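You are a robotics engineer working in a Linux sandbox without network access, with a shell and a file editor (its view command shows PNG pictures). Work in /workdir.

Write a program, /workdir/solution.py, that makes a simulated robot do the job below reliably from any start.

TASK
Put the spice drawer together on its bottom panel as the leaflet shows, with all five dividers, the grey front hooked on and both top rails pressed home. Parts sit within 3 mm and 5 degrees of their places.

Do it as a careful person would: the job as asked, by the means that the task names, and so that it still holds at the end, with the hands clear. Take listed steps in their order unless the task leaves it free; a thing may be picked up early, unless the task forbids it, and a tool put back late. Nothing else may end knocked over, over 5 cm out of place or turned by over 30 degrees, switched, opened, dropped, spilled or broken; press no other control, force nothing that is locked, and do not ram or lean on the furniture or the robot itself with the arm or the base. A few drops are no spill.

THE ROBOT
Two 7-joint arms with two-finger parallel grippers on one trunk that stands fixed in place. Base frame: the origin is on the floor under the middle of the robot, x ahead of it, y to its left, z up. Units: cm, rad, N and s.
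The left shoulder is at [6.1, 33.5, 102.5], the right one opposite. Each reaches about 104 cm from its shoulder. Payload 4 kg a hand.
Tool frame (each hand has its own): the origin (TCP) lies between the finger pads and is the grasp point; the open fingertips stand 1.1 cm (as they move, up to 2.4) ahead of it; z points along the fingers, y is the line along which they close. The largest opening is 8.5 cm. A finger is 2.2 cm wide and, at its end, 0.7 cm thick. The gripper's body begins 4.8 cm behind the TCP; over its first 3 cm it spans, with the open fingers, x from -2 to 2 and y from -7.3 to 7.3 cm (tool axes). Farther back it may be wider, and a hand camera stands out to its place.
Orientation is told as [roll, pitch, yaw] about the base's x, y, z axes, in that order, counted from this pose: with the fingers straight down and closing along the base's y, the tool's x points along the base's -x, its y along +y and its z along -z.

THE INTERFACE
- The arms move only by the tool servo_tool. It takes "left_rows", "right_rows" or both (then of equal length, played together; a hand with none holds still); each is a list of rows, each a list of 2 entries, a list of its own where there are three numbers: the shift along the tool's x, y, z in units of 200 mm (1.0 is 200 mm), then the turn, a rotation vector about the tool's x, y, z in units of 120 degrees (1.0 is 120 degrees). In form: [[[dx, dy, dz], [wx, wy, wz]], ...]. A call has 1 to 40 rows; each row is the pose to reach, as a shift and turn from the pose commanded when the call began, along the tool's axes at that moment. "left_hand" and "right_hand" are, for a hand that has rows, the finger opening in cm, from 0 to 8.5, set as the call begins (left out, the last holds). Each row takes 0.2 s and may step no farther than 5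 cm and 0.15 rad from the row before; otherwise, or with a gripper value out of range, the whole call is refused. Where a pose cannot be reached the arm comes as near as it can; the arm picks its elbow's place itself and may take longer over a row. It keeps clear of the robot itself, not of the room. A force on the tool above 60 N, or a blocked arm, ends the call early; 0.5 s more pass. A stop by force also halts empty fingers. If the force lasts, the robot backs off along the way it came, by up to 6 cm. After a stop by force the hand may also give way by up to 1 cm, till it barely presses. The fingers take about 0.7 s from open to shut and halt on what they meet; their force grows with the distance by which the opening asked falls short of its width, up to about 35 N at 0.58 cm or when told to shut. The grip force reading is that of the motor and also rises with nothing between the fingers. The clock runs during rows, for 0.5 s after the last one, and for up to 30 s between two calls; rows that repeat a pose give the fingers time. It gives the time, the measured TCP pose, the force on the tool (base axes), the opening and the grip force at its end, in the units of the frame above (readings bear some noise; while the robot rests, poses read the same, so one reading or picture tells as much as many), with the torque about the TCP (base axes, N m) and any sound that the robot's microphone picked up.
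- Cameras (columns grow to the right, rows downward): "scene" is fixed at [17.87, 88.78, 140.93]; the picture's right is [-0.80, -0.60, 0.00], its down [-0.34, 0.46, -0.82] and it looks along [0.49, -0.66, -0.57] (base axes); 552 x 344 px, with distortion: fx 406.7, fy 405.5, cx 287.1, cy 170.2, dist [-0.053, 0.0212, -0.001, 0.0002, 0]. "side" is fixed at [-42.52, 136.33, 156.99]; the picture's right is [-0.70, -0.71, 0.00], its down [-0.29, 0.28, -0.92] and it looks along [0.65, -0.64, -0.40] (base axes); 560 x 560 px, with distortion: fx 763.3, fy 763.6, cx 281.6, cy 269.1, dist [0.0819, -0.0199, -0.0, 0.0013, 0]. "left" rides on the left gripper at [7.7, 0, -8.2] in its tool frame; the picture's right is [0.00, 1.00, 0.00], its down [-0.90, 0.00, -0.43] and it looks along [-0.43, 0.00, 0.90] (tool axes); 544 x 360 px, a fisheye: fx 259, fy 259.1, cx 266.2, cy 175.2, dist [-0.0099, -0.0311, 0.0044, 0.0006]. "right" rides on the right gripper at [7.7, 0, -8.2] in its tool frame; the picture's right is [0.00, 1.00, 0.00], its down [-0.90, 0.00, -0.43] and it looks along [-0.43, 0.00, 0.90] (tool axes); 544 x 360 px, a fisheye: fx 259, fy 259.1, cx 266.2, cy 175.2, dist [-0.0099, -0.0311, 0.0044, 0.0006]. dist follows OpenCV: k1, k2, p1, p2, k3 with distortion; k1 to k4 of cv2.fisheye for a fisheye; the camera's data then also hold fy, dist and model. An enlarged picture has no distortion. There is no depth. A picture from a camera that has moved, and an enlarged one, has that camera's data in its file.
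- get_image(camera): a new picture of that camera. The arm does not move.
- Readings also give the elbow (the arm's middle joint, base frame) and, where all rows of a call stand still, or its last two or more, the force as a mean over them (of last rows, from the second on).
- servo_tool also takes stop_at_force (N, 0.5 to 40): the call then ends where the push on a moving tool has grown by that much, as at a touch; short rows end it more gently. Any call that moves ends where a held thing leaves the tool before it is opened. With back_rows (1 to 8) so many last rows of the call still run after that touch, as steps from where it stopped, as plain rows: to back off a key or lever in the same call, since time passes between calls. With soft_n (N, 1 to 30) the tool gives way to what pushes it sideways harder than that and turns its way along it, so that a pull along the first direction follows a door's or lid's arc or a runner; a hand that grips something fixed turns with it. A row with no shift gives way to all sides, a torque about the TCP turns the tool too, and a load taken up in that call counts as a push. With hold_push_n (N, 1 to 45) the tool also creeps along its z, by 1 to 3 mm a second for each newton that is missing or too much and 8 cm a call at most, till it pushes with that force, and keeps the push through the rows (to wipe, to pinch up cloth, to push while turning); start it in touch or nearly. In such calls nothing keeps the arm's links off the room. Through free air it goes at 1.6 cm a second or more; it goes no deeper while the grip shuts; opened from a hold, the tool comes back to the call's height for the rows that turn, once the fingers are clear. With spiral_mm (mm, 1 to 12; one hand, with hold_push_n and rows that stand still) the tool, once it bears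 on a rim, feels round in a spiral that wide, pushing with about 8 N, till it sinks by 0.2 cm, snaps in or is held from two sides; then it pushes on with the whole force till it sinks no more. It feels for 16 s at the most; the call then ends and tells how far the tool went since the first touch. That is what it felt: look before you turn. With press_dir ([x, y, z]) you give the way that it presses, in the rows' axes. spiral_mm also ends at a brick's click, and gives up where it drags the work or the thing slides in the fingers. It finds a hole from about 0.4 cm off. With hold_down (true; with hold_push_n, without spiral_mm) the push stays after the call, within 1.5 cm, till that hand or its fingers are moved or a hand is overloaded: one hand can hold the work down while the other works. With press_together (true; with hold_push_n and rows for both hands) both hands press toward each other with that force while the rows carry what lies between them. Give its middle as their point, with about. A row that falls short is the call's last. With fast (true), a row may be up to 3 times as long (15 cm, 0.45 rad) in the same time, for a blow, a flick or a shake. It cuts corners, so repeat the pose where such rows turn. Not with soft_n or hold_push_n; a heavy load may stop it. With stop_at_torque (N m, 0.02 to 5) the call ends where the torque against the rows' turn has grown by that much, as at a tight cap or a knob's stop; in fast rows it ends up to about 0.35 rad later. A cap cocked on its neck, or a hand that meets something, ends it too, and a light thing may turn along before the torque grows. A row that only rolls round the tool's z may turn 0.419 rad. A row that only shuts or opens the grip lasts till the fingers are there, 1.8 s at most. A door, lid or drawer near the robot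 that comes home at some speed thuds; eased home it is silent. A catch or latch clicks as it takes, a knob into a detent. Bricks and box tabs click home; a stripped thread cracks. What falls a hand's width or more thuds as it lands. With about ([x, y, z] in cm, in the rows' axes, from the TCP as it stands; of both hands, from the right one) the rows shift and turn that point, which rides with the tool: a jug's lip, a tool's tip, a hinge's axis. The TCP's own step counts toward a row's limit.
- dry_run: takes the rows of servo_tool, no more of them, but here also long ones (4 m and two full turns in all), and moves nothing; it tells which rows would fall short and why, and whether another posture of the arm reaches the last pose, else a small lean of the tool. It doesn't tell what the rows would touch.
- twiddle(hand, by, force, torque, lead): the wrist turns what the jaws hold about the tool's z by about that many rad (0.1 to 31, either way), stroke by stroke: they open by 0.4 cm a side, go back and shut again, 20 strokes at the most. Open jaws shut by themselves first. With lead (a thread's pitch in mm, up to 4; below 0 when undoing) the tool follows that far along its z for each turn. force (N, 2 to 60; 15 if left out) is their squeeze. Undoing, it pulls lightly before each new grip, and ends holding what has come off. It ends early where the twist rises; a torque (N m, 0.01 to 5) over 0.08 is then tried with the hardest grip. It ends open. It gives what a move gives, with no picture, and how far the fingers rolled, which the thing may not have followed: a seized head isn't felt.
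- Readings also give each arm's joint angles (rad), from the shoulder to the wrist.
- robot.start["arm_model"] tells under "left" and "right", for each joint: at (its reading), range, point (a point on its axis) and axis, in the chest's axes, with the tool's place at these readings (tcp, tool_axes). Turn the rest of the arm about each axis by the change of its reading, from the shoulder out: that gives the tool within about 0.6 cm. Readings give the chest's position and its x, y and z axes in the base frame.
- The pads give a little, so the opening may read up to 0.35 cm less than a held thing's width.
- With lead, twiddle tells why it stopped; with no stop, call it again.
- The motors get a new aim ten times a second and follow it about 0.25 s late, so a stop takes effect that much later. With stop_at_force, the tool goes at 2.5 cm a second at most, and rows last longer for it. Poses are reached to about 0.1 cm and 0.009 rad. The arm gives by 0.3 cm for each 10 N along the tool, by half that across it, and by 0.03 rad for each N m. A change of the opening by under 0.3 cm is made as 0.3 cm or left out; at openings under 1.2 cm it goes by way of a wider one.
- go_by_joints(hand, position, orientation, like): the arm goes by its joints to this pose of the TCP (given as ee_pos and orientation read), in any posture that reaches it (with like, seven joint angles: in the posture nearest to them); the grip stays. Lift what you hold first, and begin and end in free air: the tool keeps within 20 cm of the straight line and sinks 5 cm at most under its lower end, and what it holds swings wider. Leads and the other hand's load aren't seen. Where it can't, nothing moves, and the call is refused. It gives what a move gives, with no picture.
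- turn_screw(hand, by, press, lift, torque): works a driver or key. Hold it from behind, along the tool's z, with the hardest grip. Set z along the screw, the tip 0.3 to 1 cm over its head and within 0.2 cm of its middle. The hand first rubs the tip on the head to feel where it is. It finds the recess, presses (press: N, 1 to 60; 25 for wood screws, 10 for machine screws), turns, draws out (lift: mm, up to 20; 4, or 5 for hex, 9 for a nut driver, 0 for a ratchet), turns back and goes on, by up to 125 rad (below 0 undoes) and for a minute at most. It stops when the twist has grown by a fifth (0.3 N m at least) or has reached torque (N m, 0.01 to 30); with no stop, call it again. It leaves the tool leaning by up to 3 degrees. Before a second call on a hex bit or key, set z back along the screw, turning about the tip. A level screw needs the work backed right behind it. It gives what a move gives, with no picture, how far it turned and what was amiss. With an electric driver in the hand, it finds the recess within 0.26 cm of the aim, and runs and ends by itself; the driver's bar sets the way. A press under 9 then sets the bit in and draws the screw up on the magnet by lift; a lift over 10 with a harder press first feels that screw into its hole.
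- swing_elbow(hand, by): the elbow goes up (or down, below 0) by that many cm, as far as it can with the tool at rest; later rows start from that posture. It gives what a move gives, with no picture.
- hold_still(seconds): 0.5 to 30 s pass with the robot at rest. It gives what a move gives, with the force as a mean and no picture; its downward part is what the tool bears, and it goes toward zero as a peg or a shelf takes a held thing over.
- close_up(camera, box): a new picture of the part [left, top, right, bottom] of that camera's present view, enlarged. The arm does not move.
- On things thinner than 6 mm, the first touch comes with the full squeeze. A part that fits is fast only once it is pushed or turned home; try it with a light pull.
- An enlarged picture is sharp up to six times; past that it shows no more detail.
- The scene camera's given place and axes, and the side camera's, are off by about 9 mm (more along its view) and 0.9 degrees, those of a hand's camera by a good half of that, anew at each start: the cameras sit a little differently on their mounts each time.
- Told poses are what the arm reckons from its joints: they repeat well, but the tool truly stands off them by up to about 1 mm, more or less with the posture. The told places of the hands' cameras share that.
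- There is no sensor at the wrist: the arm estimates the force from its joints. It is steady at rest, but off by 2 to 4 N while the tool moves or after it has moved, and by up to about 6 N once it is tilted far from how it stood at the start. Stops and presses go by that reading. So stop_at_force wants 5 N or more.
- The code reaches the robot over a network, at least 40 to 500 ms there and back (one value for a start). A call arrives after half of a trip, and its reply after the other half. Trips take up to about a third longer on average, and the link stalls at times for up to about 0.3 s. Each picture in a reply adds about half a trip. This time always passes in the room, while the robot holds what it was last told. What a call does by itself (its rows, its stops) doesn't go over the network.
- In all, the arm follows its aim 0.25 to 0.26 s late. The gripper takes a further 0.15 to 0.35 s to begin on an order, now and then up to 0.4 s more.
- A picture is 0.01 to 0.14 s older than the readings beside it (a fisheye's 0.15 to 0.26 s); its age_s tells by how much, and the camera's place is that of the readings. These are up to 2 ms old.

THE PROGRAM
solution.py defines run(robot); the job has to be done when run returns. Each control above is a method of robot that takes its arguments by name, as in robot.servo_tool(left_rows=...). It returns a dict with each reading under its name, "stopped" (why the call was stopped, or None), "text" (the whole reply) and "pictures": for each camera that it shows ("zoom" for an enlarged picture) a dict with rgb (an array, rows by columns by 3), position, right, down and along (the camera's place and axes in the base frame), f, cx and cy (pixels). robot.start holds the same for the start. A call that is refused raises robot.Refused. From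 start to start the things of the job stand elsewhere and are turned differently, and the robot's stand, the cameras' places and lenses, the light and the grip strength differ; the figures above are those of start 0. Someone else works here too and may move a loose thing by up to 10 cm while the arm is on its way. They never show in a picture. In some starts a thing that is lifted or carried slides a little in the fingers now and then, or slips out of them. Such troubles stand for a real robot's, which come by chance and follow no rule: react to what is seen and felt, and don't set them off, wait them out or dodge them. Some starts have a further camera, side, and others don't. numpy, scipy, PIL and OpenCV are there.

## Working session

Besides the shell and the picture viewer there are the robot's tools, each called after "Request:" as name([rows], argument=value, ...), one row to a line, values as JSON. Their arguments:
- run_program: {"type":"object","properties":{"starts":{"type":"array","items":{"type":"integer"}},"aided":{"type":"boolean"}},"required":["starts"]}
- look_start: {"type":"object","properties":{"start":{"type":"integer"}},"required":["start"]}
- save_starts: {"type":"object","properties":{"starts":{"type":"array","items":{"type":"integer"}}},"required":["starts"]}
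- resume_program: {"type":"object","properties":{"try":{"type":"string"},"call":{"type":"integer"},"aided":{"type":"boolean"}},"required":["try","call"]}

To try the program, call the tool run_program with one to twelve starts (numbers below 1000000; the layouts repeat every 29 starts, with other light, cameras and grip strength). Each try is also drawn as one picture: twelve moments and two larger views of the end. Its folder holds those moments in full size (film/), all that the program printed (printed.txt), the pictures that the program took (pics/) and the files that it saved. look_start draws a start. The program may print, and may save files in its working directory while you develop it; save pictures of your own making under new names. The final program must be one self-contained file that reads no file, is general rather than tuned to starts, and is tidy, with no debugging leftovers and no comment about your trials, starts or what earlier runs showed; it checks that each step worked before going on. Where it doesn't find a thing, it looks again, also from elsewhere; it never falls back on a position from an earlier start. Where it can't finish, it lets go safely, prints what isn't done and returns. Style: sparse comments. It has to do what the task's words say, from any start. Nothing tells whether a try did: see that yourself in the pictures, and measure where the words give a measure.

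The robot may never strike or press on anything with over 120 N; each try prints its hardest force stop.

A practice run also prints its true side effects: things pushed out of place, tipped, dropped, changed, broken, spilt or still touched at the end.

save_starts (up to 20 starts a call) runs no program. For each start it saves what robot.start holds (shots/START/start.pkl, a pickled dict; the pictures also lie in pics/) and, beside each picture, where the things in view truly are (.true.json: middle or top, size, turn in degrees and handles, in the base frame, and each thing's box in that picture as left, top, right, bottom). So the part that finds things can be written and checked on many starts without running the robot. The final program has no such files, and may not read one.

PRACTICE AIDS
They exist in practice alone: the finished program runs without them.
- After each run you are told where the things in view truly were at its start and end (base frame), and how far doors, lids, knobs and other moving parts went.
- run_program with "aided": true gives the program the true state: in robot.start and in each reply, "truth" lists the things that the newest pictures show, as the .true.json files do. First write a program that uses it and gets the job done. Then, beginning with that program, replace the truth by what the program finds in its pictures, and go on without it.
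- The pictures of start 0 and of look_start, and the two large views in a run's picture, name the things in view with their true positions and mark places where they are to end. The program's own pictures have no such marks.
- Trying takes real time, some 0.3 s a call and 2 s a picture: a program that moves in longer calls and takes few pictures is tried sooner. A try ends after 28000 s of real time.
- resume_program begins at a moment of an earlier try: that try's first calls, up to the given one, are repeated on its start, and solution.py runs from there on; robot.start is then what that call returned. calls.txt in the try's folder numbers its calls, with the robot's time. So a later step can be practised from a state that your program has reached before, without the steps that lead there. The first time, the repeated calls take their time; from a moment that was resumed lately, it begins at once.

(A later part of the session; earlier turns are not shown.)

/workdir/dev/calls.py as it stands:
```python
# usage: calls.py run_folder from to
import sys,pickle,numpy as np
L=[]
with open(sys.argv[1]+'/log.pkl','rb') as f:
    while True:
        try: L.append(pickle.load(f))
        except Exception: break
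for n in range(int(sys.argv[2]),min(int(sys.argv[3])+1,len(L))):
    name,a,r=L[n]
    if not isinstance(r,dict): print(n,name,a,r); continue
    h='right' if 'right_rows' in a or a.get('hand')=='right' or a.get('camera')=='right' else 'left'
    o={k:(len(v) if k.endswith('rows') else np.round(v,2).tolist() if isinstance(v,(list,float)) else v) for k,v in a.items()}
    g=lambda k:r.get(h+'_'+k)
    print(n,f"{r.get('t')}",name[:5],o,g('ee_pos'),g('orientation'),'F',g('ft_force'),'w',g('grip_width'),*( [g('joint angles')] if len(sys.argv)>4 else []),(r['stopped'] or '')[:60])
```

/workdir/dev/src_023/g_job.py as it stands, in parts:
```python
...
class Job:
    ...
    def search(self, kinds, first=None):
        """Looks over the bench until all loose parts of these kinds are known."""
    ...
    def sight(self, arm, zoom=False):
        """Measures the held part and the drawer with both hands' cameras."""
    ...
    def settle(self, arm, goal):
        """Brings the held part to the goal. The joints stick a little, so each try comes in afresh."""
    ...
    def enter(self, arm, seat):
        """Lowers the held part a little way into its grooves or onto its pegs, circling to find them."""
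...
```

Request:
run_program(starts=[114,112,106,101,117,118,119,120,121,122,123,124], aided=true)

```text
start 114: the program ran to its end; ended at 893 s after 499 calls; force stops 0; side effects: none; picture: runs/023_start114/film.png
truly, at the start (base frame, cm): drawer bottom middle [68.2, 20.8, 75.2], turned 91.0 degrees; drawer side middle [72.3, 51.0, 78.0], turned -89.0 degrees; drawer end middle [72.4, 46.7, 77.6], turned 91.0 degrees; dark divider middle [69.2, 0.0, 77.3], turned -86.0 degrees; drawer side middle [72.5, 42.3, 78.0], turned 91.0 degrees; drawer end middle [72.6, 38.0, 77.6], turned -89.0 degrees; dark divider middle [69.7, -7.4, 77.3], turned -86.0 degrees; light divider middle [68.9, 3.7, 77.3], turned -86.0 degrees; light divider middle [69.4, -3.7, 77.3], turned -86.0 degrees; light divider middle [70.0, -11.1, 77.3], turned -86.0 degrees; grey shaker front middle [92.9, 59.1, 78.4], turned -87.0 degrees; walnut top rail middle [72.4, -18.9, 74.6], turned -85.0 degrees; walnut top rail middle [75.9, -24.6, 74.6], turned 96.0 degrees; divider rack middle [69.4, -3.7, 75.1], turned -86.0 degrees; board rack middle [72.5, 44.5, 75.1], turned -89.0 degrees
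truly, at the end (base frame, cm): drawer bottom middle [63.5, 20.9, 75.2], turned 92.0 degrees; drawer side middle [63.0, 32.2, 78.4], turned -88.0 degrees; drawer end middle [52.5, 20.5, 78.0], turned 2.0 degrees; dark divider middle [63.6, 17.3, 77.7], turned -88.0 degrees; drawer side middle [63.8, 9.5, 78.4], turned 92.0 degrees; drawer end middle [74.4, 21.3, 78.0], turned -178.0 degrees; dark divider middle [63.4, 24.5, 77.7], turned -88.0 degrees; light divider middle [63.5, 20.9, 77.7], turned -178.0 degrees; light divider middle [68.9, 21.1, 77.7], turned -178.0 degrees; light divider middle [58.1, 20.7, 77.7], turned 2.0 degrees; grey shaker front middle [50.1, 20.3, 78.5], turned 2.0 degrees; walnut top rail middle [63.0, 32.2, 81.5], turned -88.0 degrees; walnut top rail middle [63.8, 9.5, 81.5], turned 92.0 degrees; maple clamping caul middle [75.2, -63.3, 90.4], turned 89.0 degrees; board rack middle [72.5, 44.5, 75.1], turned -89.0 degrees
Trying again: the front is not where it was.
Trying again: the front is not where it was.
The drawer is assembled.
calls 499 t 893.1

start 112: the program ran to its end; ended at 1005 s after 606 calls; force stops 0; side effects: none; picture: runs/023_start112/film.png
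truly, at the start (base frame, cm): drawer bottom middle [67.7, 9.6, 75.2], turned -86.0 degrees; drawer side middle [68.0, 40.0, 78.0], turned -88.0 degrees; drawer end middle [68.2, 35.7, 77.6], turned 92.0 degrees; dark divider middle [70.8, -13.8, 77.3], turned -92.0 degrees; drawer side middle [68.4, 31.4, 78.0], turned 92.0 degrees; drawer end middle [68.5, 27.0, 77.6], turned -88.0 degrees; dark divider middle [70.6, -21.2, 77.3], turned -92.0 degrees; light divider middle [71.0, -10.1, 77.3], turned -92.0 degrees; light divider middle [70.7, -17.5, 77.3], turned -92.0 degrees; light divider middle [70.4, -24.9, 77.3], turned -92.0 degrees; grey shaker front middle [68.9, 54.4, 78.4], turned 64.0 degrees; walnut top rail middle [69.8, -30.7, 74.6], turned 84.0 degrees; walnut top rail middle [72.8, -39.3, 74.6], turned 78.0 degrees; board rack middle [68.3, 33.5, 75.1], turned -88.0 degrees; divider rack middle [70.7, -17.5, 75.1], turned -92.0 degrees
truly, at the end (base frame, cm): drawer bottom middle [65.8, 9.5, 75.2], turned -87.0 degrees; drawer side middle [65.1, 20.8, 78.4], turned -87.0 degrees; drawer end middle [54.8, 8.8, 78.0], turned 3.0 degrees; dark divider middle [65.5, 13.1, 77.7], turned -87.0 degrees; drawer side middle [66.4, -1.9, 78.4], turned 93.0 degrees; drawer end middle [76.7, 10.1, 78.0], turned -177.0 degrees; dark divider middle [66.0, 5.9, 77.7], turned -87.0 degrees; light divider middle [65.8, 9.5, 77.7], turned -177.0 degrees; light divider middle [71.1, 9.8, 77.7], turned -177.0 degrees; light divider middle [60.4, 9.1, 77.7], turned 3.0 degrees; grey shaker front middle [52.4, 8.6, 78.5], turned 3.0 degrees; walnut top rail middle [65.1, 20.8, 81.5], turned 93.0 degrees; walnut top rail middle [66.4, -1.9, 81.5], turned 93.0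 degrees; board rack middle [68.3, 33.3, 75.1], turned -87.0 degrees; maple clamping caul middle [70.2, -73.3, 90.4], turned 89.0 degrees
Trying again: the left arm finds no way there.
Trying again: the side slipped out of the left hand.
Trying again: the end slid in the fingers.
Trying again: the end slid in the fingers.
Trying again: the end slid in the fingers.
Trying again: the dark slid in the fingers.
Trying again: the light slid in the fingers.
Trying again: the fingers met something on their way to the front.
The drawer is assembled.
calls 606 t 1005.4

start 106: the program ran to its end; ended at 858 s after 516 calls; force stops 0; side effects: none; picture: runs/023_start106/film.png
truly, at the start (base frame, cm): drawer bottom middle [66.8, 23.3, 75.2], turned -88.0 degrees; drawer side middle [67.9, 58.0, 78.0], turned -84.0 degrees; drawer end middle [68.3, 53.6, 77.6], turned 96.0 degrees; dark divider middle [71.9, 2.2, 77.3], turned -87.0 degrees; drawer side middle [68.7, 49.3, 78.0], turned 96.0 degrees; drawer end middle [69.2, 45.0, 77.6], turned -84.0 degrees; dark divider middle [72.3, -5.2, 77.3], turned -87.0 degrees; light divider middle [71.7, 5.9, 77.3], turned -87.0 degrees; light divider middle [72.1, -1.5, 77.3], turned -87.0 degrees; light divider middle [72.5, -8.9, 77.3], turned -87.0 degrees; grey shaker front middle [75.4, 68.3, 78.4], turned -87.0 degrees; walnut top rail middle [74.3, -16.9, 74.6], turned -93.0 degrees; walnut top rail middle [73.3, -23.7, 74.6], turned 104.0 degrees; divider rack middle [72.1, -1.5, 75.1], turned -87.0 degrees; maple clamping caul middle [70.2, -58.3, 90.4], turned 89.0 degrees
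truly, at the end (base frame, cm): drawer bottom middle [64.8, 23.7, 75.2], turned -88.0 degrees; drawer side middle [64.4, 35.0, 78.4], turned -88.0 degrees; drawer end middle [53.8, 23.4, 78.0], turned 2.0 degrees; dark divider middle [64.9, 20.1, 77.7], turned -88.0 degrees; drawer side middle [65.1, 12.3, 78.4], turned 92.0 degrees; drawer end middle [75.7, 24.0, 78.0], turned -178.0 degrees; dark divider middle [64.7, 27.3, 77.7], turned -88.0 degrees; light divider middle [70.2, 23.9, 77.7], turned -178.0 degrees; light divider middle [59.4, 23.6, 77.7], turned -178.0 degrees; light divider middle [64.8, 23.7, 77.7], turned -178.0 degrees; grey shaker front middle [51.4, 23.6, 78.5], turned 2.0 degrees; walnut top rail middle [64.4, 35.0, 81.5], turned -88.0 degrees; walnut top rail middle [65.1, 12.3, 81.5], turned 92.0 degrees; maple clamping caul middle [70.2, -58.3, 90.4], turned 89.0 degrees; maple clamping caul middle [77.1, -58.7, 90.4], turned 89.0 degrees; board rack middle [68.5, 51.5, 75.1], turned -85.0 degrees
The drawer is assembled.
calls 516 t 858.4

start 101: the program ran to its end; ended at 1042 s after 563 calls; force stops 0; side effects: none; picture: runs/023_start101/film.png
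truly, at the start (base frame, cm): drawer bottom middle [65.9, 15.0, 75.2], turned -89.0 degrees; drawer side middle [59.6, 45.5, 78.0], turned -100.0 degrees; drawer end middle [58.9, 41.2, 77.6], turned 80.0 degrees; dark divider middle [68.3, -7.2, 77.3], turned -81.0 degrees; drawer side middle [58.1, 36.9, 78.0], turned 80.0 degrees; drawer end middle [57.3, 32.6, 77.6], turned -100.0 degrees; dark divider middle [69.4, -14.5, 77.3], turned -81.0 degrees; light divider middle [67.7, -3.5, 77.3], turned -81.0 degrees; light divider middle [68.9, -10.8, 77.3], turned -81.0 degrees; light divider middle [70.0, -18.1, 77.3], turned -81.0 degrees; grey shaker front middle [59.1, 57.8, 78.4], turned -78.0 degrees; walnut top rail middle [62.1, -24.2, 74.6], turned -92.0 degrees; walnut top rail middle [60.4, -32.0, 74.6], turned -94.0 degrees; board rack middle [58.5, 39.0, 75.1], turned -100.0 degrees; divider rack middle [68.9, -10.8, 75.1], turned -81.0 degrees
truly, at the end (base frame, cm): drawer bottom middle [64.7, 14.9, 75.2], turned -89.0 degrees; drawer side middle [64.4, 26.2, 78.4], turned -89.0 degrees; drawer end middle [53.8, 14.7, 78.0], turned 1.0 degrees; dark divider middle [64.6, 18.5, 77.7], turned -89.0 degrees; drawer side middle [64.9, 3.5, 78.4], turned 91.0 degrees; drawer end middle [75.6, 15.1, 78.0], turned -179.0 degrees; dark divider middle [64.7, 11.3, 77.7], turned -89.0 degrees; light divider middle [70.1, 15.0, 77.7], turned -179.0 degrees; light divider middle [64.7, 14.9, 77.7], turned -179.0 degrees; light divider middle [59.3, 14.8, 77.7], turned 1.0 degrees; grey shaker front middle [51.3, 14.7, 78.5], turned 1.0 degrees; walnut top rail middle [64.4, 26.2, 81.5], turned -89.0 degrees; walnut top rail middle [64.9, 3.5, 81.5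], turned -89.0 degrees; board rack middle [58.3, 38.5, 75.1], turned -99.0 degrees; maple clamping caul middle [65.2, -68.2, 90.4], turned 89.0 degrees; maple clamping caul middle [72.2, -68.7, 90.4], turned 89.0 degrees
Trying again: the left arm finds no way there.
Trying again: the rail slipped out of the left hand.
The drawer is assembled.
calls 563 t 1042.3

start 117: the program ran to its end; ended at 959 s after 508 calls; force stops 0; side effects: none; picture: runs/023_start117/film.png
truly, at the start (base frame, cm): drawer bottom middle [64.2, 19.6, 75.2], turned -100.0 degrees; drawer side middle [61.6, 53.1, 78.0], turned -87.0 degrees; drawer end middle [61.8, 48.8, 77.6], turned 93.0 degrees; dark divider middle [64.3, -2.6, 77.3], turned -89.0 degrees; drawer side middle [62.0, 44.4, 78.0], turned 93.0 degrees; drawer end middle [62.2, 40.1, 77.6], turned -87.0 degrees; dark divider middle [64.5, -10.0, 77.3], turned -89.0 degrees; light divider middle [64.2, 1.1, 77.3], turned -89.0 degrees; light divider middle [64.4, -6.3, 77.3], turned -89.0 degrees; light divider middle [64.6, -13.7, 77.3], turned -89.0 degrees; grey shaker front middle [63.3, 63.8, 78.4], turned 93.0 degrees; walnut top rail middle [60.5, -18.9, 74.6], turned -88.0 degrees; walnut top rail middle [62.4, -28.2, 74.6], turned -116.0 degrees; divider rack middle [64.4, -6.3, 75.1], turned -89.0 degrees; board rack middle [61.9, 46.6, 75.1], turned -87.0 degrees; maple clamping caul middle [65.2, -63.3, 90.4], turned 89.0 degrees
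truly, at the end (base frame, cm): drawer bottom middle [61.3, 19.4, 75.2], turned -100.0 degrees; drawer side middle [63.2, 30.6, 78.4], turned -100.0 degrees; drawer end middle [50.5, 21.3, 78.0], turned -10.0 degrees; dark divider middle [61.9, 22.9, 77.7], turned -100.0 degrees; drawer side middle [59.2, 8.2, 78.4], turned 80.0 degrees; drawer end middle [72.0, 17.5, 78.0], turned 170.0 degrees; dark divider middle [60.7, 15.8, 77.7], turned -100.0 degrees; light divider middle [55.9, 20.3, 77.7], turned -10.0 degrees; light divider middle [66.6, 18.4, 77.7], turned 170.0 degrees; light divider middle [61.3, 19.4, 77.7], turned -10.0 degrees; grey shaker front middle [48.1, 21.6, 78.5], turned -10.0 degrees; walnut top rail middle [63.2, 30.6, 81.5], turned -100.0 degrees; walnut top rail middle [59.2, 8.2, 81.5], turned -100.0 degrees; maple clamping caul middle [65.2, -63.3, 90.4], turned 89.0 degrees; board rack middle [61.9, 46.5, 75.1], turned -87.0 degrees; maple clamping caul middle [72.1, -63.7, 90.4], turned 89.0 degrees
Trying again: the side slid in the fingers.
Trying again: the side slid in the fingers.
The drawer is assembled.
calls 508 t 959.0

start 118: the program ran to its end; ended at 996 s after 561 calls; force stops 0; side effects: none; picture: runs/023_start118/film.png
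truly, at the start (base frame, cm): drawer bottom middle [65.0, 9.3, 75.2], turned -84.0 degrees; drawer side middle [64.4, 41.5, 78.0], turned -94.0 degrees; drawer end middle [64.2, 37.2, 77.6], turned 86.0 degrees; dark divider middle [57.8, -11.9, 77.3], turned -93.0 degrees; drawer side middle [63.9, 32.8, 78.0], turned 86.0 degrees; drawer end middle [63.6, 28.5, 77.6], turned -94.0 degrees; dark divider middle [57.5, -19.3, 77.3], turned -93.0 degrees; light divider middle [58.0, -8.2, 77.3], turned -93.0 degrees; light divider middle [57.6, -15.6, 77.3], turned -93.0 degrees; light divider middle [57.3, -23.0, 77.3], turned -93.0 degrees; grey shaker front middle [65.0, 50.8, 78.4], turned -82.0 degrees; walnut top rail middle [66.2, -28.3, 74.6], turned -88.0 degrees; walnut top rail middle [67.2, -34.4, 74.6], turned 94.0 degrees; divider rack middle [57.6, -15.6, 75.1], turned -93.0 degrees
truly, at the end (base frame, cm): drawer bottom middle [66.2, 9.6, 75.2], turned -84.0 degrees; drawer side middle [64.9, 20.9, 78.4], turned -84.0 degrees; drawer end middle [55.3, 8.5, 78.0], turned 6.0 degrees; dark divider middle [66.6, 6.1, 77.7], turned -84.0 degrees; drawer side middle [67.4, -1.7, 78.4], turned 96.0 degrees; drawer end middle [77.0, 10.8, 78.0], turned -174.0 degrees; dark divider middle [65.8, 13.2, 77.7], turned -84.0 degrees; light divider middle [66.2, 9.6, 77.7], turned -174.0 degrees; light divider middle [71.5, 10.2, 77.7], turned -174.0 degrees; light divider middle [60.8, 9.1, 77.7], turned 6.0 degrees; grey shaker front middle [52.9, 8.4, 78.5], turned 6.0 degrees; walnut top rail middle [64.9, 20.9, 81.5], turned -84.0 degrees; walnut top rail middle [67.4, -1.7, 81.5], turned 96.0 degrees; board rack middle [64.0, 35.0, 75.1], turned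 -94.0 degrees; maple clamping caul middle [65.2, -73.2, 90.4], turned 89.0 degrees
Trying again: the fingers did not close on the rail.
The drawer is assembled.
calls 561 t 996.0

start 119: the program ran to its end; ended at 936 s after 479 calls; force stops 0; side effects: none; picture: runs/023_start119/film.png
truly, at the start (base frame, cm): drawer bottom middle [66.6, 29.1, 75.2], turned 176.0 degrees; drawer side middle [71.2, 59.5, 78.0], turned -87.0 degrees; drawer end middle [71.4, 55.1, 77.6], turned 93.0 degrees; dark divider middle [71.8, 4.2, 77.3], turned -94.0 degrees; drawer side middle [71.6, 50.8, 78.0], turned 93.0 degrees; drawer end middle [71.8, 46.5, 77.6], turned -87.0 degrees; dark divider middle [71.2, -3.2, 77.3], turned -94.0 degrees; light divider middle [72.1, 7.9, 77.3], turned -94.0 degrees; light divider middle [71.5, 0.5, 77.3], turned -94.0 degrees; light divider middle [70.9, -6.9, 77.3], turned -94.0 degrees; grey shaker front middle [82.2, 74.0, 78.4], turned -73.0 degrees; walnut top rail middle [77.6, -14.4, 74.6], turned -94.0 degrees; walnut top rail middle [73.5, -19.9, 74.6], turned -85.0 degrees; divider rack middle [71.5, 0.5, 75.1], turned -94.0 degrees; board rack middle [71.5, 53.0, 75.1], turned -87.0 degrees
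truly, at the end (base frame, cm): drawer bottom middle [63.7, 28.0, 75.2], turned 178.0 degrees; drawer side middle [75.0, 27.6, 78.4], turned 178.0 degrees; drawer end middle [63.3, 17.1, 78.0], turned 88.0 degrees; dark divider middle [67.3, 27.9, 77.7], turned 178.0 degrees; drawer side middle [52.4, 28.4, 78.4], turned -2.0 degrees; drawer end middle [64.1, 38.9, 78.0], turned -92.0 degrees; dark divider middle [60.1, 28.1, 77.7], turned 178.0 degrees; light divider middle [63.9, 33.4, 77.7], turned -92.0 degrees; light divider middle [63.5, 22.6, 77.7], turned -92.0 degrees; light divider middle [63.7, 28.0, 77.7], turned -92.0 degrees; grey shaker front middle [64.2, 41.3, 78.5], turned -92.0 degrees; walnut top rail middle [75.0, 27.6, 81.5], turned 178.0 degrees; walnut top rail middle [52.4, 28.4, 81.5], turned -2.0 degrees; maple clamping caul middle [70.2, -58.2, 90.4], turned 89.0 degrees; maple clamping caul middle [77.2, -58.7, 90.4], turned 89.0 degrees
Trying again: the light slipped out of the left hand.
The drawer is assembled.
calls 479 t 936.1

start 120: the program ran to its end; ended at 848 s after 493 calls; force stops 0; side effects: none; picture: runs/023_start120/film.png
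truly, at the start (base frame, cm): drawer bottom middle [65.0, 12.8, 75.2], turned 91.0 degrees; drawer side middle [62.3, 47.9, 78.0], turned -107.0 degrees; drawer end middle [61.0, 43.7, 77.6], turned 73.0 degrees; dark divider middle [66.4, -7.9, 77.3], turned -94.0 degrees; drawer side middle [59.7, 39.6, 78.0], turned 73.0 degrees; drawer end middle [58.5, 35.4, 77.6], turned -107.0 degrees; dark divider middle [65.9, -15.3, 77.3], turned -94.0 degrees; light divider middle [66.7, -4.2, 77.3], turned -94.0 degrees; light divider middle [66.2, -11.6, 77.3], turned -94.0 degrees; light divider middle [65.7, -19.0, 77.3], turned -94.0 degrees; grey shaker front middle [67.3, 65.4, 78.4], turned -71.0 degrees; walnut top rail middle [57.5, -25.8, 74.6], turned -89.0 degrees; walnut top rail middle [68.9, -30.3, 74.6], turned 93.0 degrees; maple clamping caul middle [65.2, -68.2, 90.4], turned 89.0 degrees; divider rack middle [66.2, -11.6, 75.1], turned -94.0 degrees; board rack middle [60.4, 41.7, 75.1], turned -107.0 degrees
truly, at the end (base frame, cm): drawer bottom middle [65.3, 13.0, 75.2], turned 91.0 degrees; drawer side middle [65.0, 24.4, 78.4], turned -89.0 degrees; drawer end middle [54.3, 12.8, 78.0], turned 1.0 degrees; dark divider middle [65.2, 16.7, 77.7], turned -89.0 degrees; drawer side middle [65.5, 1.7, 78.4], turned 91.0 degrees; drawer end middle [76.1, 13.3, 78.0], turned -179.0 degrees; dark divider middle [65.3, 9.5, 77.7], turned -89.0 degrees; light divider middle [65.2, 13.1, 77.7], turned -179.0 degrees; light divider middle [70.6, 13.2, 77.7], turned -179.0 degrees; light divider middle [59.9, 12.9, 77.7], turned 1.0 degrees; grey shaker front middle [51.9, 12.8, 78.5], turned 1.0 degrees; walnut top rail middle [65.0, 24.4, 81.5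], turned -89.0 degrees; walnut top rail middle [65.5, 1.7, 81.5], turned 91.0 degrees; board rack middle [60.3, 41.6, 75.1], turned -107.0 degrees; maple clamping caul middle [65.2, -68.2, 90.4], turned 89.0 degrees; maple clamping caul middle [72.2, -68.7, 90.4], turned 89.0 degrees
The drawer is assembled.
calls 493 t 847.6

start 121: the program ran to its end; ended at 995 s after 485 calls; force stops 0; side effects: none; picture: runs/023_start121/film.png
truly, at the start (base frame, cm): drawer bottom middle [58.3, 15.2, 75.2], turned 175.0 degrees; drawer side middle [65.7, 47.3, 78.0], turned -93.0 degrees; drawer end middle [65.5, 43.0, 77.6], turned 87.0 degrees; dark divider middle [64.0, -5.9, 77.3], turned -88.0 degrees; drawer side middle [65.2, 38.6, 78.0], turned 87.0 degrees; drawer end middle [65.0, 34.3, 77.6], turned -93.0 degrees; dark divider middle [64.3, -13.2, 77.3], turned -88.0 degrees; light divider middle [63.8, -2.2, 77.3], turned -88.0 degrees; light divider middle [64.1, -9.5, 77.3], turned -88.0 degrees; light divider middle [64.4, -16.9, 77.3], turned -88.0 degrees; grey shaker front middle [70.2, 59.1, 78.4], turned -94.0 degrees; walnut top rail middle [68.9, -24.0, 74.6], turned -93.0 degrees; walnut top rail middle [60.8, -31.3, 74.6], turned -96.0 degrees; divider rack middle [64.1, -9.5, 75.1], turned -88.0 degrees
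truly, at the end (base frame, cm): drawer bottom middle [58.5, 15.2, 75.2], turned 175.0 degrees; drawer side middle [69.8, 14.2, 78.4], turned 175.0 degrees; drawer end middle [57.5, 4.4, 78.0], turned 85.0 degrees; dark divider middle [62.1, 14.9, 77.7], turned -5.0 degrees; drawer side middle [47.2, 16.3, 78.4], turned -5.0 degrees; drawer end middle [59.5, 26.1, 78.0], turned -95.0 degrees; dark divider middle [54.9, 15.6, 77.7], turned -5.0 degrees; light divider middle [58.5, 15.2, 77.7], turned -95.0 degrees; light divider middle [59.0, 20.6, 77.7], turned -95.0 degrees; light divider middle [58.0, 9.9, 77.7], turned -95.0 degrees; grey shaker front middle [59.9, 28.5, 78.5], turned -95.0 degrees; walnut top rail middle [47.2, 16.3, 81.5], turned -5.0 degrees; walnut top rail middle [69.8, 14.2, 81.5], turned -5.0 degrees; maple clamping caul middle [65.2, -68.3, 90.4], turned 89.0 degrees; board rack middle [65.4, 40.8, 75.1], turned -93.0 degrees; maple clamping caul middle [72.1, -68.7, 90.4], turned 89.0 degrees
The drawer is assembled.
calls 485 t 995.0

start 122: the program ran to its end; ended at 942 s after 501 calls; force stops 0; side effects: none; picture: runs/023_start122/film.png
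truly, at the start (base frame, cm): drawer bottom middle [66.5, 14.5, 75.2], turned -100.0 degrees; drawer side middle [72.5, 46.8, 78.0], turned -93.0 degrees; drawer end middle [72.2, 42.4, 77.6], turned 87.0 degrees; dark divider middle [66.8, -8.9, 77.3], turned -90.0 degrees; drawer side middle [72.0, 38.1, 78.0], turned 87.0 degrees; drawer end middle [71.8, 33.7, 77.6], turned -93.0 degrees; dark divider middle [66.8, -16.3, 77.3], turned -90.0 degrees; light divider middle [66.8, -5.2, 77.3], turned -90.0 degrees; light divider middle [66.8, -12.6, 77.3], turned -90.0 degrees; light divider middle [66.8, -20.0, 77.3], turned -90.0 degrees; grey shaker front middle [85.6, 55.7, 78.4], turned -84.0 degrees; walnut top rail middle [73.3, -25.2, 74.6], turned -87.0 degrees; walnut top rail middle [65.4, -29.7, 74.6], turned -89.0 degrees; divider rack middle [66.8, -12.6, 75.1], turned -90.0 degrees
truly, at the end (base frame, cm): drawer bottom middle [61.7, 14.6, 75.2], turned -100.0 degrees; drawer side middle [63.6, 25.7, 78.4], turned -100.0 degrees; drawer end middle [50.9, 16.4, 78.0], turned -10.0 degrees; dark divider middle [62.3, 18.1, 77.7], turned -100.0 degrees; drawer side middle [59.7, 3.4, 78.4], turned 80.0 degrees; drawer end middle [72.4, 12.7, 78.0], turned 170.0 degrees; dark divider middle [61.1, 11.0, 77.7], turned -100.0 degrees; light divider middle [61.7, 14.6, 77.7], turned -10.0 degrees; light divider middle [67.0, 13.7, 77.7], turned 170.0 degrees; light divider middle [56.3, 15.5, 77.7], turned -10.0 degrees; grey shaker front middle [48.5, 16.7, 78.5], turned -10.0 degrees; walnut top rail middle [63.6, 25.7, 81.5], turned -100.0 degrees; walnut top rail middle [59.7, 3.4, 81.5], turned -100.0 degrees; maple clamping caul middle [70.2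, -68.3, 90.4], turned 89.0 degrees; board rack middle [72.1, 40.1, 75.1], turned -93.0 degrees
Trying again: the left arm finds no way there.
The drawer is assembled.
calls 501 t 941.5

start 123: the program ran to its end; ended at 877 s after 536 calls; force stops 0; side effects: none; picture: runs/023_start123/film.png
truly, at the start (base frame, cm): drawer bottom middle [63.1, 23.0, 75.2], turned -91.0 degrees; drawer side middle [64.0, 57.3, 78.0], turned -98.0 degrees; drawer end middle [63.3, 52.9, 77.6], turned 82.0 degrees; dark divider middle [60.9, 2.9, 77.3], turned -95.0 degrees; drawer side middle [62.7, 48.6, 78.0], turned 82.0 degrees; drawer end middle [62.1, 44.3, 77.6], turned -98.0 degrees; dark divider middle [60.2, -4.5, 77.3], turned -95.0 degrees; light divider middle [61.2, 6.6, 77.3], turned -95.0 degrees; light divider middle [60.6, -0.8, 77.3], turned -95.0 degrees; light divider middle [59.9, -8.1, 77.3], turned -95.0 degrees; grey shaker front middle [62.6, 74.6, 78.4], turned -82.0 degrees; walnut top rail middle [69.5, -15.7, 74.6], turned -86.0 degrees; walnut top rail middle [61.0, -21.0, 74.6], turned -83.0 degrees; divider rack middle [60.6, -0.8, 75.1], turned -95.0 degrees; board rack middle [63.0, 50.8, 75.1], turned -98.0 degrees
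truly, at the end (base frame, cm): drawer bottom middle [62.7, 23.7, 75.2], turned -93.0 degrees; drawer side middle [63.3, 35.1, 78.4], turned -93.0 degrees; drawer end middle [51.8, 24.3, 78.0], turned -3.0 degrees; dark divider middle [62.9, 27.4, 77.7], turned -93.0 degrees; drawer side middle [62.1, 12.4, 78.4], turned 87.0 degrees; drawer end middle [73.6, 23.2, 78.0], turned 177.0 degrees; dark divider middle [62.5, 20.2, 77.7], turned -93.0 degrees; light divider middle [62.7, 23.8, 77.7], turned 177.0 degrees; light divider middle [57.3, 24.1, 77.7], turned -3.0 degrees; light divider middle [68.1, 23.5, 77.7], turned 177.0 degrees; grey shaker front middle [49.4, 24.6, 78.5], turned -3.0 degrees; walnut top rail middle [63.3, 35.1, 81.5], turned -93.0 degrees; walnut top rail middle [62.1, 12.4, 81.5], turned -93.0 degrees; maple clamping caul middle [65.2, -58.2, 90.4], turned 89.0 degrees; maple clamping caul middle [72.2, -58.7, 90.4], turned 89.0 degrees; board rack middle [63.0, 50.7, 75.1], turned -98.0 degrees
Trying again: the left arm finds no way there.
Trying again: the light slid in the fingers.
The drawer is assembled.
calls 536 t 877.4

start 124: the program ran to its end; ended at 871 s after 525 calls; force stops 0; side effects: none; picture: runs/023_start124/film.png
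truly, at the start (base frame, cm): drawer bottom middle [58.8, 17.1, 75.2], turned 171.0 degrees; drawer side middle [59.5, 51.8, 78.0], turned -88.0 degrees; drawer end middle [59.7, 47.4, 77.6], turned 92.0 degrees; dark divider middle [63.1, -5.1, 77.3], turned -96.0 degrees; drawer side middle [59.9, 43.1, 78.0], turned 92.0 degrees; drawer end middle [60.1, 38.8, 77.6], turned -88.0 degrees; dark divider middle [62.3, -12.5, 77.3], turned -96.0 degrees; light divider middle [63.4, -1.4, 77.3], turned -96.0 degrees; light divider middle [62.7, -8.8, 77.3], turned -96.0 degrees; light divider middle [61.9, -16.2, 77.3], turned -96.0 degrees; grey shaker front middle [62.4, 68.1, 78.4], turned -99.0 degrees; walnut top rail middle [60.6, -23.7, 74.6], turned 94.0 degrees; walnut top rail middle [67.4, -29.8, 74.6], turned -90.0 degrees; board rack middle [59.8, 45.3, 75.1], turned -88.0 degrees; divider rack middle [62.7, -8.8, 75.1], turned -96.0 degrees; drawer leaflet middle [86.1, 10.7, 87.3], turned -91.0 degrees
truly, at the end (base frame, cm): drawer bottom middle [59.0, 16.9, 75.2], turned 172.0 degrees; drawer side middle [70.2, 15.3, 78.4], turned 172.0 degrees; drawer end middle [57.4, 6.1, 78.0], turned 82.0 degrees; dark divider middle [55.4, 17.4, 77.7], turned -8.0 degrees; drawer side middle [47.7, 18.5, 78.4], turned -8.0 degrees; drawer end middle [60.5, 27.7, 78.0], turned -98.0 degrees; dark divider middle [62.5, 16.4, 77.7], turned -8.0 degrees; light divider middle [58.2, 11.6, 77.7], turned -98.0 degrees; light divider middle [59.8, 22.2, 77.7], turned -98.0 degrees; light divider middle [59.0, 16.9, 77.7], turned -98.0 degrees; grey shaker front middle [60.9, 30.1, 78.5], turned -98.0 degrees; walnut top rail middle [70.2, 15.3, 81.5], turned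 172.0 degrees; walnut top rail middle [47.7, 18.5, 81.5], turned -8.0 degrees; maple clamping caul middle [60.2, -68.3, 90.4], turned 89.0 degrees; board rack middle [59.7, 45.1, 75.1], turned -87.0 degrees; maple clamping caul middle [67.1, -68.7, 90.4], turned 89.0 degrees
The drawer is assembled.
calls 525 t 870.6
```

```bash
cd /workdir && cat > dev/entries.py <<'EOF'
import glob,re,sys,collections
st=collections.defaultdict(list)
for f in sorted(glob.glob(f'/workdir/runs/{sys.argv[1]}/trace.txt')):
    kind=None; n=0; s=f.split('start')[1].split('/')[0]
    for l in open(f):
        m=re.search(r'fit_next\((\w+)\)',l)
        if m and '...' in l: kind=m.group(1); n=0
        if 'sight(' in l and False: pass
        if 'settle(' in l: n+=1
        if 'put_back' in l: n=-99
        if ' enter(' in l: st[kind].append(f"{n}{'!' if 'RAISED' in l else ''}"+(f"({s})" if n>1 or 'RAISED' in l else ''))
for k,v in st.items(): print(k,len(v),' '.join(x for x in v if x!='1'))
EOF
python3 dev/entries.py '023_*'; for s in 112 101 122 123; do grep -B7 -A3 "RAISED.*no way" runs/023_start$s/trace.txt | cut -c1-190 | head -14; echo; done
```

```text
side 24 0!(117) 2(124)
end 25 0!(112)
dark 24 
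light 37 0!(123)
front 12 2(101) 3(118)
rail 24 
```

```bash
cd /workdir && for s in 112 101 122 123; do n=$(grep -n "recover" runs/023_start$s/trace.txt | head -1 | cut -d: -f1); sed -n "$((n-9)),$((n+6))p" runs/023_start$s/trace.txt | cut -c1-230 | grep -v cand; echo; done
```

```text
  [37-37] plan(side) -> left side@[67.98 39.97 74.94]/-177.7 -> [65.12 20.7  75.37]/-176.6 cost 0.1 G [0.8 0.  5.6] tilt 0.70 
  [41-41] confirm(side@[67.98 39.97 74.94]/-177.7, view) -> True side@[67.97 39.99 74.97]/-177.6 0.99 true side[68.0, 40.0, 78.0]/-88/t0/z[74.8, 81.2]
  [47-47] measure_hold(left, (view)) -> True [1.0] [67.93 39.98 77.46] true side[68.0, 40.0, 80.5]/-88/t0/z[77.3, 83.7]
  [41-47] take(left, side@[67.97 39.99 74.97]/-177.6, [0.84 0.   5.6 ]/180.0) -> None F [-0.5 -1.6 -0.2] M [0.51 0.06 0.13] w 1.29
    !! refused go_by_joints it found no way there; nothing moved
[49 t=106] put_back(left) ...
  [50-51] settle(left, [67.95 40.01 76.97]/-177.7) -> None [-0.1 -0.1  0.4 -0.9  1.3  1. ]
  [53-53] measure_hold(left, (view)) -> True [0.99] [67.96 40.04 74.96] true side[68.0, 40.1, 78.0]/-88/t0/z[74.8, 81.2]
  [51-53] sink(left, [67.95 40.01 74.97]/-177.7, glance) -> True miss [-0.7 -0.6 -0.1 -1.7  3.3  0.8] F [-0.9 -1.2  1.5] M [0.41 0.32 0.11] w 1.29
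  [49-56] recover(left, side@[67.93 39.98 77.46]/-177.7, [  0.   -11.35   1.2 ]/0.0) -> False 
  [56-60] view_of((65.784,9.372), left) -> view 
  [60-60] locate((view)) -> 0.944 
  [60-60] locate((view)) -> 0.944 
  [56-60] find_drawer() -> None panel@[65.75  9.45 74.11]/-176.6 true panel[65.8, 9.5, 75.2]/-87/t0/z[74.0, 76.4]
[60 t=129] fit_next(side) ...

[37 t=94] fit_next(side) ...
  [37-37] plan(side) -> left side@[58.19 36.77 74.87]/-9.8 -> [64.42  3.46 75.27]/1.4 cost 0.8 G [1.8 0.  5.6] tilt 0.55 
  [40-40] confirm(side@[58.19 36.77 74.87]/-9.8, view) -> True side@[58.07 36.75 74.87]/-9.8 0.97 true side[58.1, 36.9, 78.0]/80/t0/z[74.8, 81.2]
  [48-48] measure_hold(left, (view)) -> True [0.99] [58.04 36.68 77.29] true side[58.1, 36.8, 80.4]/80/t0/z[77.2, 83.6]
  [40-48] take(left, side@[58.07 36.75 74.87]/-9.8, [1.82 0.   5.6 ]/0.0) -> None F [ 0.5  0.2 -0.7] M [-0.09  0.22 -0.05] w 1.33
    !! refused go_by_joints it found no way there; nothing moved
[50 t=116] put_back(left) ...
  [53-59] settle(left, [58.05 36.67 76.87]/-9.6) -> None [-0.  -0.  -0.6  0.7 -1.5  1.9]
  [59-60] sink(left, [58.05 36.67 74.87]/-9.6, glance) -> True miss [ 0.6  0.4  0.7  2.4 -1.5  0.9] F [ 1.7 -0.5  5.3] M [-0.01  0.37  0.11] w 1.29
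  [50-63] recover(left, side@[58.04 36.68 77.29]/-9.5, [ -0.   -11.35   1.2 ]/-0.0) -> False 
  [63-68] view_of((64.138,14.804), left) -> view 
  [68-68] locate((view)) -> 0.941 
  [68-68] locate((view)) -> 0.941 
  [63-68] find_drawer() -> None panel@[64.15 14.8  74.05]/1.8 true panel[64.1, 14.9, 75.2]/-89/t0/z[74.0, 76.4]
[68 t=150] fit_next(side) ...

[37 t=95] fit_next(side) ...
  [37-37] plan(side) -> left side@[72.33 46.9  74.74]/177.1 -> [63.37 25.73 75.12]/170.2 cost 0.1 G [0.8 0.  5.6] tilt 0.70 
  [40-40] confirm(side@[72.33 46.9  74.74]/177.1, view) -> True side@[72.36 46.68 74.72]/177.1 0.97 true side[72.5, 46.8, 78.0]/-93/t0/z[74.8, 81.2]
  [47-47] measure_hold(left, (view)) -> True [0.99] [72.26 46.68 77.16] true side[72.4, 46.8, 80.5]/-93/t0/z[77.3, 83.7]
  [40-47] take(left, side@[72.36 46.68 74.72]/177.1, [0.84 0.   5.6 ]/180.0) -> None F [-0.9 -0.4 -1. ] M [ 0.09 -0.3   0.26] w 1.28
    !! refused go_by_joints it found no way there; nothing moved
[49 t=118] put_back(left) ...
  [50-52] settle(left, [72.31 46.66 76.71]/177.1) -> None [-0.  -0.1  0.3 -2.2 -2.4  0.9]
  [52-53] sink(left, [72.31 46.66 74.71]/177.1, glance) -> True miss [-0.3 -0.  -0.2 -2.1  0.6  1.9] F [-2.4 -0.9  2. ] M [ 0.2  -0.66  0.39] w 1.28
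  [49-56] recover(left, side@[72.26 46.68 77.16]/177.1, [ -0.   -11.35   1.2 ]/-0.0) -> False 
  [56-60] view_of((61.437,14.544), left) -> view 
  [60-60] locate((view)) -> 0.934 
  [60-60] locate((view)) -> 0.934 
  [56-60] find_drawer() -> None panel@[61.37 14.68 73.93]/170.3 true panel[61.4, 14.6, 75.2]/-100/t0/z[74.0, 76.4]
[60 t=143] fit_next(side) ...

[38 t=80] fit_next(side) ...
  [38-38] plan(side) -> left side@[62.79 48.7  74.82]/-8.2 -> [61.82 12.27 75.2 ]/-3.2 cost 0.1 G [-0.8  0.   5.6] tilt 0.70 
  [43-43] confirm(side@[62.79 48.7  74.82]/-8.2, view) -> True side@[62.78 48.63 74.8 ]/-8.1 0.98 true side[62.7, 48.6, 78.0]/82/t0/z[74.8, 81.2]
  [49-49] measure_hold(left, (view)) -> True [0.86] [62.8  48.64 77.35] true side[62.8, 48.6, 80.5]/82/t0/z[77.3, 83.7]
  [43-49] take(left, side@[62.78 48.63 74.8 ]/-8.1, [-0.84  0.    5.6 ]/0.0) -> None F [-0.2  0.3 -0.5] M [-0.11  0.26 -0.11] w 1.29
    !! refused go_by_joints it found no way there; nothing moved
[52 t=101] put_back(left) ...
  [54-68] settle(left, [62.72 48.66 76.81]/-8.1) -> None [-0.1  0.   0.5  2.9  3.1 -0.9]
  [68-69] sink(left, [62.72 48.66 74.81]/-8.1, glance) -> True miss [ 0.2  0.7  0.8  5.9  0.1 -0.3] F [-0.2  0.5  4.3] M [-0.19  0.19  0.09] w 1.33
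  [52-72] recover(left, side@[62.8  48.64 77.35]/-8.1, [  0.   -11.35   1.2 ]/-0.0) -> False 
  [72-76] view_of((62.463,23.597), left) -> view 
  [76-76] locate((view)) -> 0.946 
  [76-76] locate((view)) -> 0.946 
  [72-76] find_drawer() -> None panel@[62.5  23.63 74.  ]/-3.1 true panel[62.5, 23.6, 75.2]/-93/t0/z[74.0, 76.4]
[76 t=139] fit_next(side) ...
```

```bash
cd /workdir && python3 dev/calls.py runs/023_start112 24 50 j | cut -c1-220; echo; python3 dev/calls.py runs/023_start112 60 72 j | cut -c1-220
```

```text
24 59.4 servo {'left_rows': 1} [65.63, 9.57, 79.04] [0.002, 0.002, -3.08] F [-0.5, 0.3, 0.4] w 6.63 [0.703, 1.134, 0.853, 1.038, -0.799, 1.265, -0.016] 
25 62.2 servo {'left_rows': 11, 'left_hand': 8.5} [57.61, 9.71, 100.04] [0.003, 0.505, -3.14] F [-1.1, 0.2, 1.5] w 8.5 [1.319, 0.588, 1.196, 1.698, -0.581, 0.754, 0.01] 
26 63.0 servo {'left_rows': 1, 'left_hand': 8.5} [57.68, 9.48, 100.12] [-0.002, 0.494, 3.142] F [0.6, -1.8, 1.5] w 8.5 [1.312, 0.595, 1.194, 1.681, -0.578, 0.777, 0.003] 
27 None get_i {'camera': 'left'} None None F None w None None 
28 67.5 servo {'left_rows': 18} [40.01, 45.0, 106.25] [-0.004, 0.3, -3.14] F [-0.8, -1.1, 1.6] w 8.5 [1.681, 0.147, 2.328, 1.936, -0.319, 1.079, 0.757] 
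29 71.9 servo {'right_rows': 19, 'right_hand': 8.5} [63.13, 7.68, 89.22] [-0.004, 0.451, -2.522] F [-0.6, -1.0, 1.3] w 8.5 [0.267, 0.888, -0.705, 1.297, 0.824, 0.754, -0.539] 
30 72.7 servo {'right_rows': 1, 'right_hand': 8.5} [63.41, 7.58, 89.1] [-0.003, 0.45, -2.532] F [-0.4, -0.3, -0.7] w 8.5 [0.269, 0.892, -0.7, 1.293, 0.824, 0.754, -0.543] 
31 None get_i {'camera': 'right'} None None F None w None None 
32 75.9 servo {'right_rows': 13, 'right_hand': 8.5} [66.56, 4.38, 89.2] [-0.001, 0.595, -1.33] F [0.1, 1.1, 0.9] w 8.5 [0.033, 1.33, -1.321, 0.682, 0.684, 1.356, 1.173] 
33 None get_i {'camera': 'right'} None None F None w None None 
34 82.0 servo {'right_rows': 27, 'right_hand': 8.5} [61.34, 11.66, 89.12] [0.0, 0.6, 2.555] F [1.0, -2.6, 1.9] w 8.5 [0.913, 1.093, -0.04, 0.709, 0.653, 1.356, -1.665] 
35 None get_i {'camera': 'right'} None None F None w None None 
36 86.4 servo {'right_rows': 15, 'right_hand': 8.5} [57.72, 3.55, 89.21] [0.002, 0.803, -2.526] F [-0.1, 0.5, -1.2] w 8.5 [1.079, 0.686, 0.682, 1.976, 0.944, -0.435, -1.138] 
37 None get_i {'camera': 'right'} None None F None w None None 
38 91.8 servo {'right_rows': 19} [39.96, -44.95, 106.24] [0.003, 0.298, 3.142] F [-0.5, 1.3, 0.7] w 8.5 [1.682, 0.147, 2.328, 1.936, 2.824, -1.08, -2.386] 
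39 96.2 servo {'left_rows': 15, 'left_hand': 3.1} [67.14, 39.8, 89.56] [0.0, 0.697, -3.101] F [-0.6, -1.5, 0.7] w 3.08 [2.813, -0.567, 2.967, 1.925, 0.466, -0.037, -0.298] 
40 96.9 servo {'left_rows': 1, 'left_hand': 3.1} [67.14, 39.97, 89.45] [-0.002, 0.697, -3.101] F [-1.3, -0.8, 1.8] w 3.08 [2.81, -0.569, 2.965, 1.925, 0.466, -0.038, -0.297] 
41 None get_i {'camera': 'left'} None None F None w None None 
42 98.0 servo {'left_rows': 2, 'left_hand': 3.1} [67.14, 39.97, 84.03] [0.0, 0.698, -3.101] F [-0.5, -0.2, 0.6] w 3.08 [2.89, -0.681, 3.081, 1.958, 0.382, -0.199, -0.225] 
43 100.0 servo {'left_rows': 7, 'stop_at_force': 8} [67.08, 40.06, 80.49] [-0.002, 0.696, -3.101] F [-1.3, 0.4, -0.5] w 3.08 [2.864, -0.763, 3.044, 1.969, 0.19, -0.279, -0.012] 
44 102.2 servo {'left_rows': 5, 'left_hand': 0.0} [67.07, 40.04, 80.5] [-0.002, 0.696, -3.101] F [0.0, -0.9, 1.5] w 1.29 [2.866, -0.763, 3.044, 1.969, 0.19, -0.279, -0.012] 
45 None get_i {'camera': 'left'} None None F None w None None 
46 103.8 servo {'left_rows': 4} [67.12, 39.99, 83.04] [0.0, 0.695, -3.101] F [-0.5, -1.6, -0.2] w 1.29 [2.817, -0.709, 2.972, 1.963, 0.065, -0.209, 0.126] 
47 None get_i {'camera': 'left'} None None F None w None None 
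48 105.7 servo {'left_rows': 5} [67.07, 39.99, 102.24] [-0.002, 0.696, -3.101] F [0.5, -0.8, 0.0] w 1.29 [2.646, -0.37, 2.747, 1.761, 0.157, 0.346, 0.009] 
49 go_by_joints {'hand': 'left', 'position': [64.24961801352373, 20.69848120402434, 102.22517512881593], 'orientation': [0.0012644224234341639, 0.694708779826386, -3.0820309569203514], 'like': [0.35361049825291624, 0.333
50 110.5 servo {'left_rows': 20} [67.05, 40.07, 82.43] [-0.002, 0.695, -3.102] F [-0.7, -2.3, -0.3] w 1.29 [2.854, -0.717, 3.03, 1.967, 0.202, -0.229, -0.024] 

60 None get_i {'camera': 'left'} None None F None w None None 
61 134.0 servo {'left_rows': 15, 'left_hand': 3.1} [66.8, 40.03, 89.6] [-0.004, 0.844, -3.102] F [-0.6, -3.5, 0.2] w 3.08 [0.113, 0.597, 0.38, 2.07, 0.644, -0.442, -0.648] 
62 134.8 servo {'left_rows': 1, 'left_hand': 3.1} [66.96, 40.01, 89.58] [-0.004, 0.844, -3.1] F [-1.0, -1.1, 1.4] w 3.08 [0.113, 0.6, 0.379, 2.065, 0.644, -0.438, -0.649] 
63 None get_i {'camera': 'left'} None None F None w None None 
64 135.9 servo {'left_rows': 2, 'left_hand': 3.1} [67.05, 39.99, 83.98] [0.003, 0.853, -3.094] F [-0.2, 0.4, 1.1] w 3.08 [0.138, 0.754, 0.422, 2.093, 0.515, -0.614, -0.567] 
65 137.8 servo {'left_rows': 7, 'stop_at_force': 8} [67.08, 39.97, 80.46] [0.003, 0.853, -3.094] F [-0.7, -1.6, 1.0] w 3.08 [0.141, 0.852, 0.426, 2.093, 0.452, -0.702, -0.534] 
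66 140.0 servo {'left_rows': 5, 'left_hand': 0.0} [67.07, 39.98, 80.44] [0.002, 0.852, -3.096] F [-0.8, -1.5, 0.9] w 1.29 [0.141, 0.852, 0.428, 2.093, 0.454, -0.702, -0.532] 
67 None get_i {'camera': 'left'} None None F None w None None 
68 141.5 servo {'left_rows': 4} [67.09, 39.92, 83.0] [0.005, 0.852, -3.095] F [-2.1, -2.0, -0.2] w 1.29 [0.147, 0.782, 0.433, 2.093, 0.501, -0.639, -0.565] 
69 None get_i {'camera': 'left'} None None F None w None None 
70 144.8 servo {'left_rows': 12} [64.15, 20.84, 84.01] [0.007, 0.854, -3.084] F [0.0, -2.1, 1.7] w 0.0 [0.803, 0.796, 0.63, 2.129, 0.058, -0.454, -0.625] stopped in row 12 (left hand): the held thing left the tool;
71 145.8 servo {'left_rows': 2} [64.14, 20.83, 84.01] [0.007, 0.854, -3.084] F [-0.5, -1.9, 1.5] w 0.0 [0.801, 0.794, 0.63, 2.129, 0.059, -0.454, -0.625] 
72 147.8 servo {'left_rows': 5, 'left_hand': 2.7} [64.14, 20.84, 84.01] [0.007, 0.854, -3.084] F [-0.4, -1.8, 1.4] w 2.69 [0.801, 0.794, 0.63, 2.129, 0.059, -0.454, -0.625] 
```

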